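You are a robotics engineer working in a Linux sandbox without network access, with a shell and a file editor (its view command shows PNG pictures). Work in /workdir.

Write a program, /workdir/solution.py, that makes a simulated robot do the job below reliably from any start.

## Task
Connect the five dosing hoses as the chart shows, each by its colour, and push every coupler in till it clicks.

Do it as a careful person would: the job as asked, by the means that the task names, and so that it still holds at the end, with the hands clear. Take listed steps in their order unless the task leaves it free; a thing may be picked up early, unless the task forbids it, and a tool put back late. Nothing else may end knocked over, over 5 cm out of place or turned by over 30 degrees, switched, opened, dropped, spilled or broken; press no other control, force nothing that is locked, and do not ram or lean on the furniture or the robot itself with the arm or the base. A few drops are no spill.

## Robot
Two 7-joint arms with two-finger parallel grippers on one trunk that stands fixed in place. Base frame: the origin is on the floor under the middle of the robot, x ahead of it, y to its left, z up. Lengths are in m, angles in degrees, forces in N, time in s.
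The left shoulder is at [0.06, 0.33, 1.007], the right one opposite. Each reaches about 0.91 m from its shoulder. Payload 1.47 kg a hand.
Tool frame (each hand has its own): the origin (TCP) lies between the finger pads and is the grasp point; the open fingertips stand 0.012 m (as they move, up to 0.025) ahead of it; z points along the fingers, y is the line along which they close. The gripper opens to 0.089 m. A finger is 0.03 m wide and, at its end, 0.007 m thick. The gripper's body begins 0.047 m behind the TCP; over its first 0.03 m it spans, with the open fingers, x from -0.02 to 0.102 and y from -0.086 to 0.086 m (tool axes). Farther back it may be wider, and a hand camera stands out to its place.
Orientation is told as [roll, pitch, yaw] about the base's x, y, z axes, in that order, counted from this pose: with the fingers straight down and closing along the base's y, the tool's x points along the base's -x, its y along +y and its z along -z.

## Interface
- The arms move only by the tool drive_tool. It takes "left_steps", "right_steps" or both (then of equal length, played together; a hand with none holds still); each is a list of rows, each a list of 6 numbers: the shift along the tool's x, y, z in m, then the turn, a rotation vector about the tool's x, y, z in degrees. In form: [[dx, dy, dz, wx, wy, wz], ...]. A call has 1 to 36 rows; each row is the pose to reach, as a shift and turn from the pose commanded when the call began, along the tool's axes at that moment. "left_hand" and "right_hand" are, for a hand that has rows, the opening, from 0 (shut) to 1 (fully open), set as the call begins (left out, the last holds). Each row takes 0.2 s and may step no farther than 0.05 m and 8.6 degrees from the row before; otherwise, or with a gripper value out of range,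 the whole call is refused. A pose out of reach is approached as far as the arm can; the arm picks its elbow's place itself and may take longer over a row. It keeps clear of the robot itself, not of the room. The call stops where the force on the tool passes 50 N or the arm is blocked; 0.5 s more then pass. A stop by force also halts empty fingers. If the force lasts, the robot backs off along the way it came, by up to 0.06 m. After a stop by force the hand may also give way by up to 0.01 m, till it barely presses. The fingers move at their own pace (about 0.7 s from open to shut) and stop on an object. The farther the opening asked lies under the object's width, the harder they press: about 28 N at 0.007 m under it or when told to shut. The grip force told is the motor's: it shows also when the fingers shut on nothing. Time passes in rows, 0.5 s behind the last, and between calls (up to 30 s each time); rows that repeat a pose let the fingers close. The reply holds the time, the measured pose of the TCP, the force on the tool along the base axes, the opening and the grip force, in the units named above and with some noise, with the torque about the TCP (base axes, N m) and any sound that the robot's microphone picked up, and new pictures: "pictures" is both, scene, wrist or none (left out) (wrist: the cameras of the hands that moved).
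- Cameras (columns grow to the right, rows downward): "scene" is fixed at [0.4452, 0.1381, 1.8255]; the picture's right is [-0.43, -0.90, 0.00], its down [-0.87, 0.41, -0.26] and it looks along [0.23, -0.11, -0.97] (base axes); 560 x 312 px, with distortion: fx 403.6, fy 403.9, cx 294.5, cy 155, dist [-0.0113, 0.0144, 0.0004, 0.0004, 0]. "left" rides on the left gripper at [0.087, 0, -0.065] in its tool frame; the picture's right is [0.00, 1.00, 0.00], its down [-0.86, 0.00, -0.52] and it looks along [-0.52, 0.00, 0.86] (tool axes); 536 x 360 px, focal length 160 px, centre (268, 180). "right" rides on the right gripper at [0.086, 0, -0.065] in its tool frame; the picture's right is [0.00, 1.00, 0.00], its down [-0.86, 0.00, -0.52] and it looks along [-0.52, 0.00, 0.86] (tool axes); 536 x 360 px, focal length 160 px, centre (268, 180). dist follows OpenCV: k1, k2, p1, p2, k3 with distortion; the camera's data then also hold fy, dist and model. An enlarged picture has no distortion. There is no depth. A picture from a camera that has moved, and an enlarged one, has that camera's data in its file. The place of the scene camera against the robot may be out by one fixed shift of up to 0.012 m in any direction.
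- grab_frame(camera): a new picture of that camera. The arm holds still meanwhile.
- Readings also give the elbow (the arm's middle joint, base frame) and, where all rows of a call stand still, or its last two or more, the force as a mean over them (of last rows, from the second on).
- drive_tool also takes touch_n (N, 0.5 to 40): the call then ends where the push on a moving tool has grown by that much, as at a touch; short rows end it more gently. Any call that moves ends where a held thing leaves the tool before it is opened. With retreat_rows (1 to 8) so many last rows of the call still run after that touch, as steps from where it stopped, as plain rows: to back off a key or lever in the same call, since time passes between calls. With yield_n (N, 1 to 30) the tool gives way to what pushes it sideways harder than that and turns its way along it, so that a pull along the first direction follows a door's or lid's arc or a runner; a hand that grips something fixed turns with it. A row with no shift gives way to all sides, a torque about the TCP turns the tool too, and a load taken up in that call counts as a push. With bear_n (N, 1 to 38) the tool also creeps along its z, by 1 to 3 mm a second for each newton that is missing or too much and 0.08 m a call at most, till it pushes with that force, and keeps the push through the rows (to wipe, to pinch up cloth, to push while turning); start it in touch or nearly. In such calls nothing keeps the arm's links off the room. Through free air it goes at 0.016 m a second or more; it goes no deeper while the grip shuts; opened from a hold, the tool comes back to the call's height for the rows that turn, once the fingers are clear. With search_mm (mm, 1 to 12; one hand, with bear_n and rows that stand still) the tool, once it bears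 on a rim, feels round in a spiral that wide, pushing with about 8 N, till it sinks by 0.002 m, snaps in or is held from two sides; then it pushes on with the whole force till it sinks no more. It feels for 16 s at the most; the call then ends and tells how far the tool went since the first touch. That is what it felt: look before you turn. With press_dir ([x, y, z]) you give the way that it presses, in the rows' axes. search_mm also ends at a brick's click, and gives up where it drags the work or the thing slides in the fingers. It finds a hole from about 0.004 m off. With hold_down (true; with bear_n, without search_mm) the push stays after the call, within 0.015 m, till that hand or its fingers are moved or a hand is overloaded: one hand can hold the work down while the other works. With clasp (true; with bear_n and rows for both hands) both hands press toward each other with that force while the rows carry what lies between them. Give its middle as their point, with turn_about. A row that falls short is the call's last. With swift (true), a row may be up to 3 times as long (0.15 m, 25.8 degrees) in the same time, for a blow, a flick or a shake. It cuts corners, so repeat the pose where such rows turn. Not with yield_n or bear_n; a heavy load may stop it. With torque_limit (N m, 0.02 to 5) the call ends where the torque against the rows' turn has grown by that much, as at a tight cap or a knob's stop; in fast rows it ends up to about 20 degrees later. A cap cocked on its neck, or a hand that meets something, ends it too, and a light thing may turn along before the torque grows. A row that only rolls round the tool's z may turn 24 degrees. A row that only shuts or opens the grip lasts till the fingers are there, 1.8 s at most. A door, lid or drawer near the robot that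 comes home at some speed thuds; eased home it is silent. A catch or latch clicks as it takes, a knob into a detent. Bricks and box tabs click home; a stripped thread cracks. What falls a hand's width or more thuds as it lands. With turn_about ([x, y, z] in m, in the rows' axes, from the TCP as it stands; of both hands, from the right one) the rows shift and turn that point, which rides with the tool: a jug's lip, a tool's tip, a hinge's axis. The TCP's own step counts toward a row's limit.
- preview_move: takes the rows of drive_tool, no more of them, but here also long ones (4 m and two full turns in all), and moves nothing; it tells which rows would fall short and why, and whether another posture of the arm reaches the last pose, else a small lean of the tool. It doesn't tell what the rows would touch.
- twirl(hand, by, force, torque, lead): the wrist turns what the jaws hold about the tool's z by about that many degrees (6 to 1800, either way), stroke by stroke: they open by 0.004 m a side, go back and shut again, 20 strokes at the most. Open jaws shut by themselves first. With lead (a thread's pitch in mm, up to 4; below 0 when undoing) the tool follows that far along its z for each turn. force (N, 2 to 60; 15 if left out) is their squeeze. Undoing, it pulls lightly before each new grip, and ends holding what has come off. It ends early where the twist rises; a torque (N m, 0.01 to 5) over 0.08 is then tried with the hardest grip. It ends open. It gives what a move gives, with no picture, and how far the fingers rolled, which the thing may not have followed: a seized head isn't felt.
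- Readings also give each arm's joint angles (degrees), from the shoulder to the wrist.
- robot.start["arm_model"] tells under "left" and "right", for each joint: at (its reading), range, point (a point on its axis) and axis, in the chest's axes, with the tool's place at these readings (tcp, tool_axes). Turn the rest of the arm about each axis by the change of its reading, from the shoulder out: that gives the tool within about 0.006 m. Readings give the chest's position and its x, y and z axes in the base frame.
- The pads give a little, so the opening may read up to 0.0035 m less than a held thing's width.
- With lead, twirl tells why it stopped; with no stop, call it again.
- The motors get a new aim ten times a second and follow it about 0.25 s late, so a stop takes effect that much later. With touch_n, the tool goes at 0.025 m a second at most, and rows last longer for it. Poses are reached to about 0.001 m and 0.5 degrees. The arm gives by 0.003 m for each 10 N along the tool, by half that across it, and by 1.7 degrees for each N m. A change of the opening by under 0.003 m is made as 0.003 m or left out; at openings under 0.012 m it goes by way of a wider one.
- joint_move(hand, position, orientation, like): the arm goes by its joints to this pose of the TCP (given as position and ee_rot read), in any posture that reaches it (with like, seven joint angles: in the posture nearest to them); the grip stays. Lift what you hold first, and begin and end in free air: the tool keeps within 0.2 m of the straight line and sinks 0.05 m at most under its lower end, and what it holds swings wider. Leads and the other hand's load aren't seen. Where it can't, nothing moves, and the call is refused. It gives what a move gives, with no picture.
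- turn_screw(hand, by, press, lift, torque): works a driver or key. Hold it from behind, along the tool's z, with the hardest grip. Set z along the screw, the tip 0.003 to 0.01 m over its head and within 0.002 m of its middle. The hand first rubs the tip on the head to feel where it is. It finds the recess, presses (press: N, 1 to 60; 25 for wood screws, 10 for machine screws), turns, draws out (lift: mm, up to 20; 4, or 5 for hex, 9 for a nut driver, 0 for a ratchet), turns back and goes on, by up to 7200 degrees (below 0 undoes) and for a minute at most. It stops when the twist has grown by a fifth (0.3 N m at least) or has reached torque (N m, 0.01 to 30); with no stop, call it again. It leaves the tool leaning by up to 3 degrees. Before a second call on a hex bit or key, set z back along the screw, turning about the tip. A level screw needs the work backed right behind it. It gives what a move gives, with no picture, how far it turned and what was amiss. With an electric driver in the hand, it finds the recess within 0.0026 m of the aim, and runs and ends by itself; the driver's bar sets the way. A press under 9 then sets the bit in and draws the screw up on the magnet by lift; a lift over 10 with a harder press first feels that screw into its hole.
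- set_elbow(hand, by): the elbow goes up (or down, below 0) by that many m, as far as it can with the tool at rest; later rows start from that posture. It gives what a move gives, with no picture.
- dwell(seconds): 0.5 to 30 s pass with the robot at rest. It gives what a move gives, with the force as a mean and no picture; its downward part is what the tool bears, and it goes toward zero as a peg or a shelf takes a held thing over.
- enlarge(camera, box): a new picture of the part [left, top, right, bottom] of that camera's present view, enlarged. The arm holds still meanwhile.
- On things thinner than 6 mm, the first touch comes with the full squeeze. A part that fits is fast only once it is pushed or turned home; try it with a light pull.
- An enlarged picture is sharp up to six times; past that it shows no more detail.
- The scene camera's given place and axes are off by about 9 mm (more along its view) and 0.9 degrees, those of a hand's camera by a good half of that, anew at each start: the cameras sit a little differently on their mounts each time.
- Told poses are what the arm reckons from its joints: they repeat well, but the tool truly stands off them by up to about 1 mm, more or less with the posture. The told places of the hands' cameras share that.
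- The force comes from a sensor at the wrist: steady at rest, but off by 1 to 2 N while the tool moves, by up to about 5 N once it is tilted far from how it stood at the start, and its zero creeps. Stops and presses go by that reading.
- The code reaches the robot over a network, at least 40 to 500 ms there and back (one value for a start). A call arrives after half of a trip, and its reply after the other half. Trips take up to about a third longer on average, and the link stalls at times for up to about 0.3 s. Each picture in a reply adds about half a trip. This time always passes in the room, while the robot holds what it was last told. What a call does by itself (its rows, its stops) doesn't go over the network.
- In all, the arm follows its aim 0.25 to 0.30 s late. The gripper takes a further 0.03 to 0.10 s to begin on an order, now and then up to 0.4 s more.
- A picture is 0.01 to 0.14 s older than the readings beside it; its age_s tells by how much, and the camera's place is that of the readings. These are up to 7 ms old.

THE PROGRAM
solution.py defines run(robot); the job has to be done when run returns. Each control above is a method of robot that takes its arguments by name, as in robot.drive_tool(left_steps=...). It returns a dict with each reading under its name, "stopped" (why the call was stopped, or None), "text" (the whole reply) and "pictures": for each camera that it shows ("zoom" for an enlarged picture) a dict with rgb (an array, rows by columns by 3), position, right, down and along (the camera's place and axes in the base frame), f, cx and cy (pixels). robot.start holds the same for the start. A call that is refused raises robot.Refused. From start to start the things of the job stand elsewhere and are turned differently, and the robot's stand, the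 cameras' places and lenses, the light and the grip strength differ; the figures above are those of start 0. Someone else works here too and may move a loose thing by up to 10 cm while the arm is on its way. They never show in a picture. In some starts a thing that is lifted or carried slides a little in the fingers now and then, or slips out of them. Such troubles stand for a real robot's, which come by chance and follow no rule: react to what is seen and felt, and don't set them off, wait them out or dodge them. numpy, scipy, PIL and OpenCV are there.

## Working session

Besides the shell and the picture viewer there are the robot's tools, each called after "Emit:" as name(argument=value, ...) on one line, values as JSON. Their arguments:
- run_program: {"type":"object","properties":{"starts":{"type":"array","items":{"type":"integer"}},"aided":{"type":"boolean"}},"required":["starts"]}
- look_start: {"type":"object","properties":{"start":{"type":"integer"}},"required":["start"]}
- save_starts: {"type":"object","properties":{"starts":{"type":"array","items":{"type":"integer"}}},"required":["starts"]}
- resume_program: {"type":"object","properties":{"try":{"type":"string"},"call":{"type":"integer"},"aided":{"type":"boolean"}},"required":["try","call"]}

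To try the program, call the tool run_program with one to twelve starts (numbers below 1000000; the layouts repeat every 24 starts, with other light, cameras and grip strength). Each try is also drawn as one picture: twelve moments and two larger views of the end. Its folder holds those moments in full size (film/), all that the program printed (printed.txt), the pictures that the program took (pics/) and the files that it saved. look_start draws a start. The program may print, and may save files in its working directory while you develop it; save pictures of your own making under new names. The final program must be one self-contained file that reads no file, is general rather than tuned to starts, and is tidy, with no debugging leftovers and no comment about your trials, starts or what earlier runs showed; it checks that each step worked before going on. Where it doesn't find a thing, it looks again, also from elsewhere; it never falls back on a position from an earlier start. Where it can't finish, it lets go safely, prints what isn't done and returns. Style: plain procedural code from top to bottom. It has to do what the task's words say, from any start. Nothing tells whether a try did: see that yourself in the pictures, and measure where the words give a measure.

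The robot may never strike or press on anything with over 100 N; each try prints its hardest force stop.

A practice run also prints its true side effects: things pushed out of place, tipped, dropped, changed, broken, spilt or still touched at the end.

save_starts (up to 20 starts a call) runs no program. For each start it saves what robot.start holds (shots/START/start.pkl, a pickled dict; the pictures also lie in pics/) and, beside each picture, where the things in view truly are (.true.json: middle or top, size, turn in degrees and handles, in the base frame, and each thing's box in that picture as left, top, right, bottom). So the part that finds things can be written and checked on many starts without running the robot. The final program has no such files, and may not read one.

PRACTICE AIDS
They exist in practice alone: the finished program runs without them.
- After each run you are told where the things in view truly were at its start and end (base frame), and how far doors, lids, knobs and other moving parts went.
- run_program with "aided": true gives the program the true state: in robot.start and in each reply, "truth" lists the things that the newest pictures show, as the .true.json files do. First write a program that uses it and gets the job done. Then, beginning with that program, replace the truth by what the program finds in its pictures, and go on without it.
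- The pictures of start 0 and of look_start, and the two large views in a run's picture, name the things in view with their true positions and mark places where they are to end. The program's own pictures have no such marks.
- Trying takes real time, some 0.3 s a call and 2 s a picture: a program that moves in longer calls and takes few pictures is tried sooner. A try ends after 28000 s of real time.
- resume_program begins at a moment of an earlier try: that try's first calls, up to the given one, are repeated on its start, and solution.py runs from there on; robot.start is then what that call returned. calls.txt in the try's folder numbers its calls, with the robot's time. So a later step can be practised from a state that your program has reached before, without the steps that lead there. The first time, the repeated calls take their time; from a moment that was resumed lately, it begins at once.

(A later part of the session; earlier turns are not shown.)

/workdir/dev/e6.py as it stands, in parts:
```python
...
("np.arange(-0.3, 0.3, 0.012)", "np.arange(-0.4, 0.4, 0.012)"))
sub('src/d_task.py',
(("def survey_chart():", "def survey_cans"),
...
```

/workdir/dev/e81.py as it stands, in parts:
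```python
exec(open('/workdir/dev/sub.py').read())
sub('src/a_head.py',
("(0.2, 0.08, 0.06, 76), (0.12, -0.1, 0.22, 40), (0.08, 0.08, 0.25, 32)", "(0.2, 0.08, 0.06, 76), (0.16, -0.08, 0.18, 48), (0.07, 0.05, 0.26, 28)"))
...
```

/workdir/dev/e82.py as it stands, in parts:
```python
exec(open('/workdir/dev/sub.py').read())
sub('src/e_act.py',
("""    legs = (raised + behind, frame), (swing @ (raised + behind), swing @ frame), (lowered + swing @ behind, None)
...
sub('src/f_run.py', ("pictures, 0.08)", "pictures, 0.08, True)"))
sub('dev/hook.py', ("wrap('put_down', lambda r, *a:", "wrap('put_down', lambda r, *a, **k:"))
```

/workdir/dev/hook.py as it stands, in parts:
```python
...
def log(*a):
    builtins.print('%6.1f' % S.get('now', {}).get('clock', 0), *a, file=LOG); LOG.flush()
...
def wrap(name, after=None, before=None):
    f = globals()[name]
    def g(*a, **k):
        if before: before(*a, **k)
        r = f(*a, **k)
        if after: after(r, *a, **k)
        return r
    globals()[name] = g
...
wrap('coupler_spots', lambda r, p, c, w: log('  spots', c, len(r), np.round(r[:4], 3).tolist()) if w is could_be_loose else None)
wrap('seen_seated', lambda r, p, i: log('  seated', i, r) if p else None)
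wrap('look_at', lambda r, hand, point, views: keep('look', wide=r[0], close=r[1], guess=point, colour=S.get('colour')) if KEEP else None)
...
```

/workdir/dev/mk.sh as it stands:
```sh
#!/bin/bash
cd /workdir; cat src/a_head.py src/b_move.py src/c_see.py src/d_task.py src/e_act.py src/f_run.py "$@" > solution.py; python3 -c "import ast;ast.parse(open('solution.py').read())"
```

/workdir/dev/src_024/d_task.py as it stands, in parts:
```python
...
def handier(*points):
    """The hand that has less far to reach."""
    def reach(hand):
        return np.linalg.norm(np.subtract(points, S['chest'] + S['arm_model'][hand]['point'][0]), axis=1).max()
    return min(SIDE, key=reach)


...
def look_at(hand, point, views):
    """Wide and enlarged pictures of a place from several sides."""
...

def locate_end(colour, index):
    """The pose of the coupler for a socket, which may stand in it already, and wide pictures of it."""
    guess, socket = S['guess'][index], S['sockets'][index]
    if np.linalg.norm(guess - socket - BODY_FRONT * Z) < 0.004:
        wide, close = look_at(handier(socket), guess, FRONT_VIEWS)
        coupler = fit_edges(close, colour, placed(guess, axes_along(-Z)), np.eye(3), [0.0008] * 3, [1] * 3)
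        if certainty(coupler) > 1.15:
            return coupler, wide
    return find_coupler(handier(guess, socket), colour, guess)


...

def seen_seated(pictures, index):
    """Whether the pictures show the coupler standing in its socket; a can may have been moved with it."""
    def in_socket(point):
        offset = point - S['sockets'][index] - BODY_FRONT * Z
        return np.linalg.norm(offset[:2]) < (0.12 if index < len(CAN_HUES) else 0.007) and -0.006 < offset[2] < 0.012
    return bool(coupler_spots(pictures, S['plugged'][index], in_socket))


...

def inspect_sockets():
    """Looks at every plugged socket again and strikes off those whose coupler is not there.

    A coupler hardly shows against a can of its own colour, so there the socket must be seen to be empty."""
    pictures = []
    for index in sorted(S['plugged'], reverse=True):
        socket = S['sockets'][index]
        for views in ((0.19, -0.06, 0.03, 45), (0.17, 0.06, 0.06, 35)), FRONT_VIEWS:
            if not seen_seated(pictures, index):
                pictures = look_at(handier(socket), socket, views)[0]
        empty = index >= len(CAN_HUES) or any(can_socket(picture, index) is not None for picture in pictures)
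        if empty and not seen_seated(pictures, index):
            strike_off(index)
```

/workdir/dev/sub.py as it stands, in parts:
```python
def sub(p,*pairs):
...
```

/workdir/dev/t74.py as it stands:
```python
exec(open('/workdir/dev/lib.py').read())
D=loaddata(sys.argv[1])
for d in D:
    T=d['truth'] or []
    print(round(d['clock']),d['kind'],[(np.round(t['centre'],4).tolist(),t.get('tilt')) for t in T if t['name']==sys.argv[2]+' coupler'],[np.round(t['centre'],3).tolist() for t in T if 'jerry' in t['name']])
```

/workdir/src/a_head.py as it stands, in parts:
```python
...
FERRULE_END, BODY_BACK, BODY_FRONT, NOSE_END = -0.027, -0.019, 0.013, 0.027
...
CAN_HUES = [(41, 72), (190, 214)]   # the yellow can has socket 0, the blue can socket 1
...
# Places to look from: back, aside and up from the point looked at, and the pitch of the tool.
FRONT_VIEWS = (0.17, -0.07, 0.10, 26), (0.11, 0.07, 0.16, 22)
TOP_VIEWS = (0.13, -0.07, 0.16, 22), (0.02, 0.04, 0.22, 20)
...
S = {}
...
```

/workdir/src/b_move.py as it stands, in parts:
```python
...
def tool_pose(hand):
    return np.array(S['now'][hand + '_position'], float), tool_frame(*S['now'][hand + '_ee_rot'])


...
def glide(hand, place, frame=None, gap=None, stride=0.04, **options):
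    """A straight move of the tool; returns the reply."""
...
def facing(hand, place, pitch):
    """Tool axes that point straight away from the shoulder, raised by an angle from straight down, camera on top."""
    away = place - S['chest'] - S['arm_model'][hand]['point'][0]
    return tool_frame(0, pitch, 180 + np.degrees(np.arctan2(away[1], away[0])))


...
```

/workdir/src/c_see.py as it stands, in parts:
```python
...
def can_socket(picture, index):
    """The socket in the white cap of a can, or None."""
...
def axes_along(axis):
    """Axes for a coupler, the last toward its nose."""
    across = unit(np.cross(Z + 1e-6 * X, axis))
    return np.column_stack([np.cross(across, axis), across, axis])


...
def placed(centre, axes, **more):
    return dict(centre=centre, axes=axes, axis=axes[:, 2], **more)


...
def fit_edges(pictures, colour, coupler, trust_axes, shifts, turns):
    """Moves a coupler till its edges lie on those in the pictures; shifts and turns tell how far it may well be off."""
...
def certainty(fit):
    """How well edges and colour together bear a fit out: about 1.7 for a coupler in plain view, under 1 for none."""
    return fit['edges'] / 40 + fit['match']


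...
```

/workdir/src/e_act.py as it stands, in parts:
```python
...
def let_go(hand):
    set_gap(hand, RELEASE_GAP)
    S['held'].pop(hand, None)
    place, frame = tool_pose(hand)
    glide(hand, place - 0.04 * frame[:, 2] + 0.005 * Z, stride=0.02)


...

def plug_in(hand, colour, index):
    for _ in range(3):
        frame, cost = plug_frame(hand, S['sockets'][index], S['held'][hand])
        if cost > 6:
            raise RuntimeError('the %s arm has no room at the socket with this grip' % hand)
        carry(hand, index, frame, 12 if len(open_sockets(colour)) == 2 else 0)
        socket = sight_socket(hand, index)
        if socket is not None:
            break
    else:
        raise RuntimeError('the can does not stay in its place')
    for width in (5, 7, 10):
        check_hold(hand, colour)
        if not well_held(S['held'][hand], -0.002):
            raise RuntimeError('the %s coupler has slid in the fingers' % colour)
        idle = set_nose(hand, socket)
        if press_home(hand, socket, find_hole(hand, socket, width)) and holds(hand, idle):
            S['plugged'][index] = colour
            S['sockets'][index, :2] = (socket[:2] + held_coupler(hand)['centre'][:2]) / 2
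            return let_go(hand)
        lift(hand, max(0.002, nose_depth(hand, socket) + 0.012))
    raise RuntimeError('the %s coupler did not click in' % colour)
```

```bash
cd /workdir && python3 - <<'E'
import sys; sys.path.insert(0,'dev')
from sub import sub
s=open('src/d_task.py').read()
a=s.index("def seen_seated(pictures, index):")
s=s[:a]+'''def inspect_sockets():
    """Looks at every plugged socket again and strikes off those whose coupler is gone or stands too high.

    A can may have been moved with its coupler, so there the socket must be seen to be empty."""
    for index, colour in sorted(S['plugged'].items(), reverse=True):
        socket = S['sockets'][index]
        seat = socket + BODY_FRONT * Z
        for views in LOW_VIEWS, FRONT_VIEWS:
            wide, close = look_at(handier(socket), socket, views)
            coupler = standing_coupler(close, colour, seat)
            if coupler and coupler['centre'][2] < seat[2] + 0.0027:
                break
        else:
            if coupler or index >= len(CAN_HUES) or any(can_socket(picture, index) is not None for picture in wide):
                del S['plugged'][index]
                S['guess'][index] = seat
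'''
open('src/d_task.py','w').write(s)
sub('src/d_task.py',
 ('''def locate_end(colour, index):''','''def standing_coupler(pictures, colour, seat):
    """The pose of a coupler that enlarged pictures show upright in or just over its seat, or None."""
    coupler = placed(seat + 0.001 * Z, axes_along(-Z))
    coupler = fit_edges(pictures, colour, coupler, np.eye(3), [0.0008, 0.0008, 0.002], [1] * 3)
    return coupler if certainty(coupler) > 1.15 else None


def locate_end(colour, index):'''),
 ('''        coupler = fit_edges(close, colour, placed(guess, axes_along(-Z)), np.eye(3), [0.0008] * 3, [1] * 3)
        if certainty(coupler) > 1.15:
''','''        coupler = standing_coupler(close, colour, guess)
        if coupler:
'''))
sub('src/a_head.py',("FRONT_VIEWS = ","LOW_VIEWS = (0.19, -0.06, 0.03, 45), (0.17, 0.06, 0.06, 35)\nFRONT_VIEWS = "))
sub('src/e_act.py',
 ('''def plug_in(hand, colour, index):''','''def back_out(hand, index):
    """Lets go; at a can, draws the hand straight out from under the bows, which its camera could hook as it turns."""
    let_go(hand)
    if index < len(CAN_HUES):
        place = tool_pose(hand)[0] + 0.02 * Z
        place[0] = min(place[0], S['sockets'][:, 0].min() - 0.07)
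        glide(hand, place, facing(hand, place, 65), stride=0.02)


def plug_in(hand, colour, index):'''),
 ("            return let_go(hand)\n","            return back_out(hand, index)\n"))
sub('dev/hook.py',("wrap('seen_seated', lambda r, p, i: log('  seated', i, r) if p else None)","wrap('standing_coupler', lambda r, p, c, s: log('  seated', c, s.round(3), r and ('%.1f %.2f' % (1000 * (r['centre'][2] - s[2]), certainty(r)))))"))
E
grep -n "strike_off\|seen_seated" src/*.py; awk 'length>120' src/*.py; dev/show.sh 036_start11 566 810 | cut -c1-170 | grep -v "joint"
```

```text
 566.0 put down at [0.6402 0.4244 0.749 ]
 566.0 !!! yellow hose: test drop
 566.0 === END yellow [1, 4, 8, 9] [[0.702, 0.344, 0.749], [0.64, -0.001, 0.751]]
 575.6 spots yellow 0 []
 582.2 spots yellow 0 []
 587.8 spots yellow 1 [[0.631, -0.01, 0.754]]
 597.5 spots yellow 1 [[0.628, -0.012, 0.756]]
 597.5 measure yellow [ 0.629 -0.0158 0.7502] [-0.2 -0.97 0.1 ] edges 36 match 0.85 err [-1. 0.2 1.2] tilt 95/95
 597.5 leans left {3: 0.56, 10: 0.05, 16: 0.25, 22: 0.45, 28: 0.65}
 597.5 leans right {3: 0.68, 10: 0.23, 16: 0.4, 22: 0.6, 28: 0.81}
 597.5 grip left [ 0.629 -0.016 0.75 ] cost 1.49 depth 0.005 lean 3 z [ 0.16 -0.09 -0.98]
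 597.5 grip right [ 0.629 -0.016 0.75 ] cost 1.63 depth 0.005 lean 3 z [ 0.16 -0.09 -0.98]
 603.6 #347 drive l {'left_hand': 0.26} [0.3803, 0.5203, 1.0598] [-31 -33 0 136 0 62 0] F [0.4, 0.9, 0.0] gap 0.0228 
 609.1 refit moved [1. 1. 0.1] turned 4.1 edges 34 match 0.87 err [0. 1.3 1.3] tilt 94/95
 609.1 #350 drive l [0.6249, -0.0021, 0.7915] [ 31 41 -1 92 1 37 108] F [0.4, 0.7, 0.0] gap 0.0228 
 611.1 #351 drive l {'touch_n': 3} [0.6284, -0.0038, 0.7687] [ 31 44 -1 91 1 35 108] F [0.3, 0.4, 0.4] gap 0.0228 TOUCH
 614.0 #352 drive l {'left_hand': 0.0} [0.6282, -0.0039, 0.7687] [ 31 44 -1 91 1 35 108] F [0.1, 0.5, 0.0] gap 0.018 
 615.4 #353 drive l {'touch_n': 20} [0.6285, -0.0042, 0.7986] [ 31 41 -1 90 1 38 108] F [0.4, 0.5, -0.1] gap 0.018 
 617.9 held [-0.0101 -0.0004 0.0211] lean -1.6 moved [-0.9 -0.4 1.8] short 0.0082 edges 29 match 0.79 err [ 0.3 0.2 -0.7] tilt 95/95
 622.8 #357 drive l [0.6115, 0.1864, 0.8672] [ 44 37 -9 130 53 -55 23] F [-0.1, 0.2, -0.9] gap 0.018 
 624.9 #358 drive l [0.6543, 0.188, 0.8574] [ 41 67 -21 114 34 -86 28] F [-1.4, 0.2, -1.5] gap 0.018 
 627.1 socket 2 [0.7261 0.1259 0.8113] [0. 0. 0.]
 627.1 held [-0.0115 -0.0002 0.021 ] lean -2.8 moved [-1.4 0.3 -0.1] short 0.0097 edges 35 match 0.79 err [ 1.6 0.1 -1.1] tilt 13/13
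 627.1 #361 drive l [0.6993, 0.1253, 0.8601] [ 47 68 -23 103 38 -71 10] F [-1.3, 0.2, -0.9] gap 0.018 
 630.7 #362 drive l [0.6978, 0.1255, 0.8582] [ 47 68 -23 103 38 -71 10] F [-1.3, 0.1, -1.2] gap 0.018 
 632.0 #363 drive l {'touch_n': 2.5} [0.7068, 0.126, 0.8457] [ 46 71 -23 99 39 -71 10] F [-1.5, -0.1, -1.3] gap 0.018 TOUCH
 635.4 nose [ 2.4 0.2 -3. ] tilt 0.2
 635.4 #364 drive l {'touch_n': 7} [0.7063, 0.1257, 0.8452] [ 46 71 -23 99 39 -71 10] F [-2.0, 0.4, -0.8] gap 0.018 TOUCH
 637.2 push 7 False [ 2.1 -0.1 -3.3] [0.01, -0.08, 0.0]
 637.2 #365 drive l {'bear_n': 10, 'search_mm': 5} [0.7051, 0.1262, 0.8368] [ 45 74 -23 96 40 -73 10] F [-1.4, 0.1, -0.3] gap 0.018 SANK ['the left tool went since the fi
 640.7 hole [ 1.9 0.5 -11.1]
 640.7 #366 drive l {'touch_n': 25} [0.7062, 0.126, 0.8298] [ 45 78 -22 92 41 -75 10] F [-1.5, -0.4, -0.6] gap 0.0163 TOUCH
 645.3 push 25 True [ 4.6 0. -17.1] [-0.01, -0.17, -0.01]
 645.3 #367 drive l {'touch_n': 4.0} [0.7063, 0.126, 0.83] [ 45 77 -22 93 41 -75 10] F [-1.4, -0.3, -2.8] gap 0.0163 TOUCH
 647.2 holds -1.2 True
 647.2 #368 drive l {'left_hand': 0.34} [0.7063, 0.126, 0.83] [ 45 77 -22 93 41 -75 10] F [-1.1, -0.3, -0.9] gap 0.03 
 648.7 #369 drive l [0.6674, 0.126, 0.8305] [ 47 74 -21 102 42 -80 12] F [-1.2, -0.1, -1.0] gap 0.03 
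 650.2 === END yellow [1, 2, 4, 8, 9] [[0.689, 0.457, 0.761], [0.629, -0.016, 0.75]]
 666.1 spots yellow 0 []
 672.5 spots yellow 0 []
 678.5 spots yellow 0 []
 683.9 spots yellow 0 []
 690.7 spots yellow 1 [[0.75, 0.085, 0.815]]
 699.4 spots yellow 0 []
 705.0 spots yellow 0 []
 705.0 !!! yellow hose: no loose yellow coupler was found
 705.0 === END yellow [1, 2, 4, 8, 9] [[0.689, 0.457, 0.761], [0.629, -0.016, 0.75]]
 705.0 === DRAW yellow 0
 713.9 #424 drive l [0.5301, 0.3715, 0.9207] [ -9 24 3 161 0 -81 -1] F [-0.3, 0.6, -0.8] gap 0.03 
 723.3 hose places 10 [[0.715, 0.305, 0.861], [0.709, 0.288, 0.872], [0.705, 0.27, 0.885], [0.705, 0.252, 0.898], [0.706, 0.231, 0.908], [0.71, 0.2, 0.911], [0.712, 0.18,
 723.3 grip left [0.715 0.305 0.861] cost 1.59 depth 0.009 lean 20 z [ 0.99 -0.06 -0.14]
 723.3 grip right [0.715 0.305 0.861] cost inf depth 0.005 lean -10 z [ 0.89 -0.35 0.31]
 723.3 #433 drive l {'left_hand': 0.26} [0.66, 0.3418, 1.1207] [ 5 3 -6 99 0 50 0] F [0.3, 0.3, 0.0] gap 0.0232 
 732.9 #436 drive l [0.6466, 0.3026, 0.8758] [ 8 46 -6 133 -1 -80 -49] F [-0.7, -0.3, -0.6] gap 0.0232 
 735.0 #437 drive l [0.6744, 0.3014, 0.8706] [ 8 48 -6 127 -1 -77 -49] F [-0.9, -0.2, -0.7] gap 0.0232 
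 736.2 #438 drive l {'touch_n': 3} [0.6981, 0.2994, 0.8687] [ 7 50 -6 122 -1 -74 -48] F [-1.0, -0.3, -0.5] gap 0.0232 TOUCH
 739.0 #439 drive l {'left_hand': 0.0} [0.6981, 0.2994, 0.8687] [ 7 50 -6 122 -1 -74 -48] F [-0.8, -0.2, -0.7] gap 0.0053 
 740.5 #440 drive l {'touch_n': 6} [0.7007, 0.2551, 0.9478] [ 13 36 -5 127 6 -65 -52] F [-1.0, -0.1, -0.8] gap 0.0053 
 745.2 #441 drive l {'touch_n': 6} [0.6657, 0.2421, 0.9485] [ 26 36 -2 126 40 -67 -64] F [-0.2, 0.0, -0.6] gap 0.0053 
 747.8 #442 drive l {'touch_n': 6} [0.6508, 0.285, 0.8628] [ 21 49 -4 127 31 -77 -52] F [-0.3, 0.0, -0.4] gap 0.0053 
 752.7 #443 drive l {'left_hand': 0.34} [0.6508, 0.2847, 0.8628] [ 21 49 -4 127 31 -77 -52] F [-0.1, 0.3, -0.7] gap 0.03 
 754.2 #444 drive l [0.6119, 0.2757, 0.8737] [ 23 45 -3 135 34 -81 -52] F [-0.1, 0.1, -0.5] gap 0.03 
 755.8 drawn out [0.6102 0.4384 0.741 ]
 768.4 spots yellow 0 []
 775.1 spots yellow 0 []
 780.9 spots yellow 0 []
 787.8 spots yellow 0 []
 793.8 spots yellow 0 []
 802.6 spots yellow 0 []
 808.0 spots yellow 0 []
 808.0 !!! yellow hose: no loose yellow coupler was found
 808.0 === END yellow [1, 2, 4, 8, 9] [[0.61, 0.438, 0.741], [0.629, -0.016, 0.75]]
 808.0 === DRAW yellow 0
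```

View /workdir/runs/036_start11/film.png

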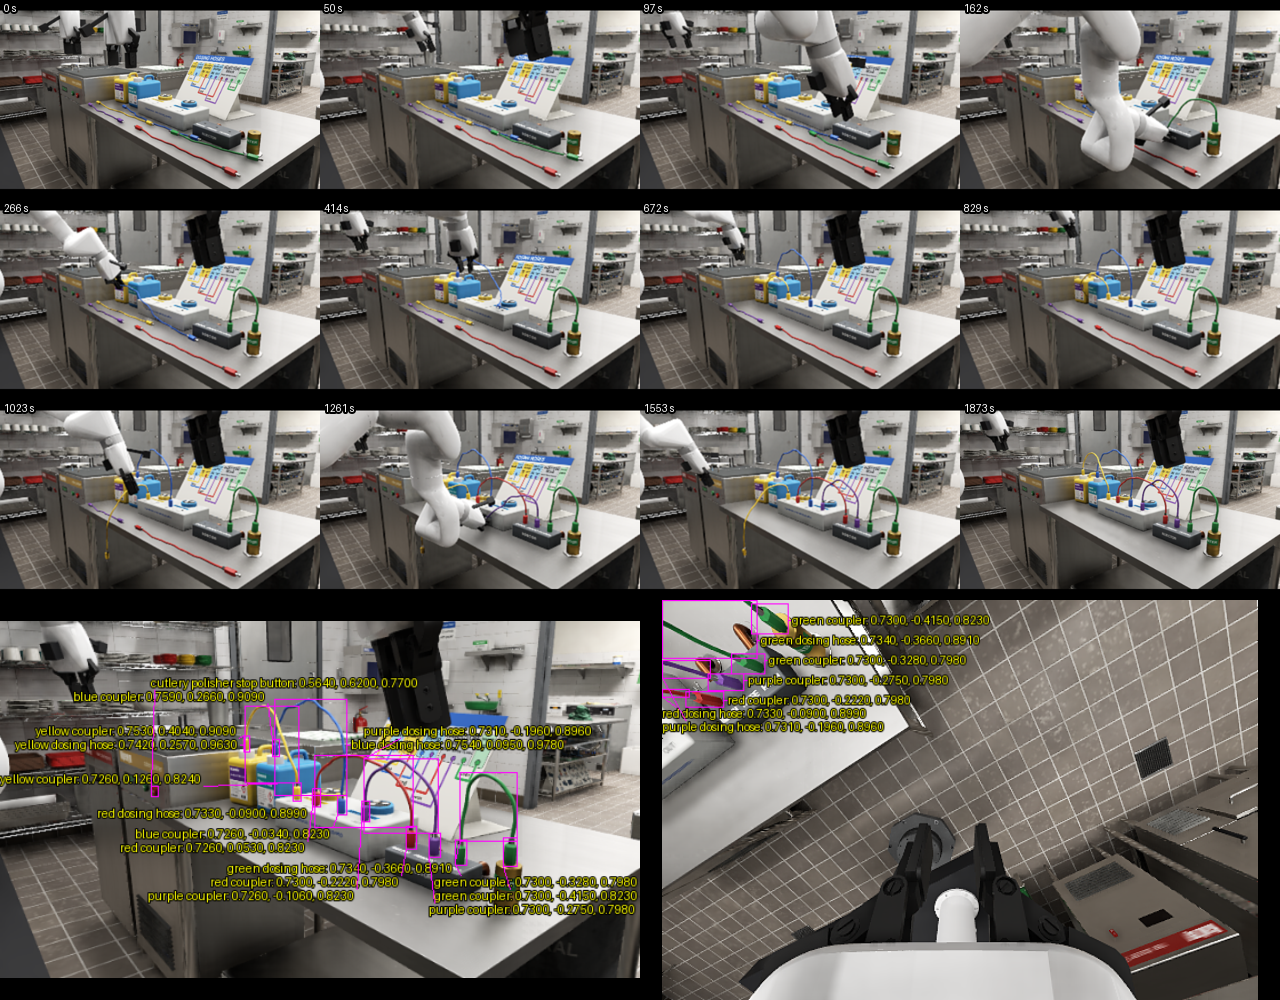

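```bash
cd /workdir && python3 dev/t74.py 036_start11 yellow | awk '$1>540 && $1<1760' | cut -c1-150 | awk '{k=$3$4$5$6$7$8$9$10; if (k!=p) print; p=k}'; grep -n "hose places\|drawn out" runs/036_start11/log.txt | cut -c1-330
```

```text
576 look [([0.759, 0.369, 0.897], 136), ([0.63, -0.016, 0.749], 95)] [[0.794, 0.411, 0.823]]
618 held [([0.759, 0.369, 0.897], 136), ([0.629, -0.016, 0.779], 95)] [[0.801, 0.267, 0.823]]
627 held [([0.944, 0.378, 0.75], 83), ([0.675, 0.186, 0.85], 13)] [[0.801, 0.267, 0.823]]
666 look [([0.87, 0.361, 0.75], 76), ([0.726, 0.126, 0.823], 1)] []
768 look [([0.816, 0.353, 0.752], 69), ([0.726, 0.126, 0.823], 1)] []
867 look [([0.515, 0.152, 0.583], 4), ([0.725, 0.126, 0.823], 2)] []
1117 look [([0.517, 0.203, 0.588], 3), ([0.725, 0.126, 0.823], 3)] []
1556 look [([0.515, 0.18, 0.588], 4), ([0.726, 0.126, 0.823], 2)] []
1662 look [([0.597, 0.274, 0.748], 90), ([0.726, 0.126, 0.824], 0)] []
1708 look [([0.582, 0.29, 0.748], 90), ([0.726, 0.126, 0.824], 0)] []
1724 held [([0.582, 0.29, 0.779], 90), ([0.726, 0.126, 0.824], 0)] [[0.801, 0.267, 0.823]]
602: 723.3   hose places 10 [[0.715, 0.305, 0.861], [0.709, 0.288, 0.872], [0.705, 0.27, 0.885], [0.705, 0.252, 0.898], [0.706, 0.231, 0.908], [0.71, 0.2, 0.911], [0.712, 0.18, 0.907], [0.715, 0.161, 0.901], [0.729, 0.144, 0.893], [0.744, 0.116, 0.871]]
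617: 755.8   drawn out [0.6102 0.4384 0.741 ]
688: 824.7   hose places 11 [[0.681, 0.299, 0.875], [0.678, 0.281, 0.888], [0.678, 0.262, 0.9], [0.68, 0.245, 0.913], [0.685, 0.229, 0.921], [0.69, 0.208, 0.926], [0.697, 0.186, 0.923], [0.704, 0.165, 0.913], [0.71, 0.15, 0.9], [0.742, 0.116, 0.877], [0.745, 0.109, 0.864]]
703: 855.5   drawn out [0.6102 0.4384 0.741 ]
774: 925.1   hose places 2 [[0.746, 0.064, 0.829], [0.695, 0.137, 0.881]]
846: 990.0   hose places 2 [[0.746, 0.062, 0.828], [0.706, 0.133, 0.879]]
1273:1445.7   hose places 3 [[0.747, 0.069, 0.825], [0.708, 0.134, 0.875], [0.739, 0.131, 0.838]]
1345:1515.8   hose places 4 [[0.611, 0.173, 0.851], [0.623, 0.169, 0.861], [0.747, 0.069, 0.825], [0.71, 0.133, 0.874]]
1358:1542.0   drawn out [0.6102 0.4384 0.741 ]
1430:1613.7   hose places 6 [[0.569, 0.17, 0.799], [0.596, 0.165, 0.828], [0.747, 0.063, 0.826], [0.747, 0.076, 0.841], [0.711, 0.133, 0.877], [0.724, 0.133, 0.859]]
1445:1645.9   drawn out [0.6102 0.4384 0.741 ]
```

```bash
cd /workdir && dev/mk.sh dev/hook.py && rm -rf dev/src_038 && cp -r src dev/src_038
```

```text
(no output)
```

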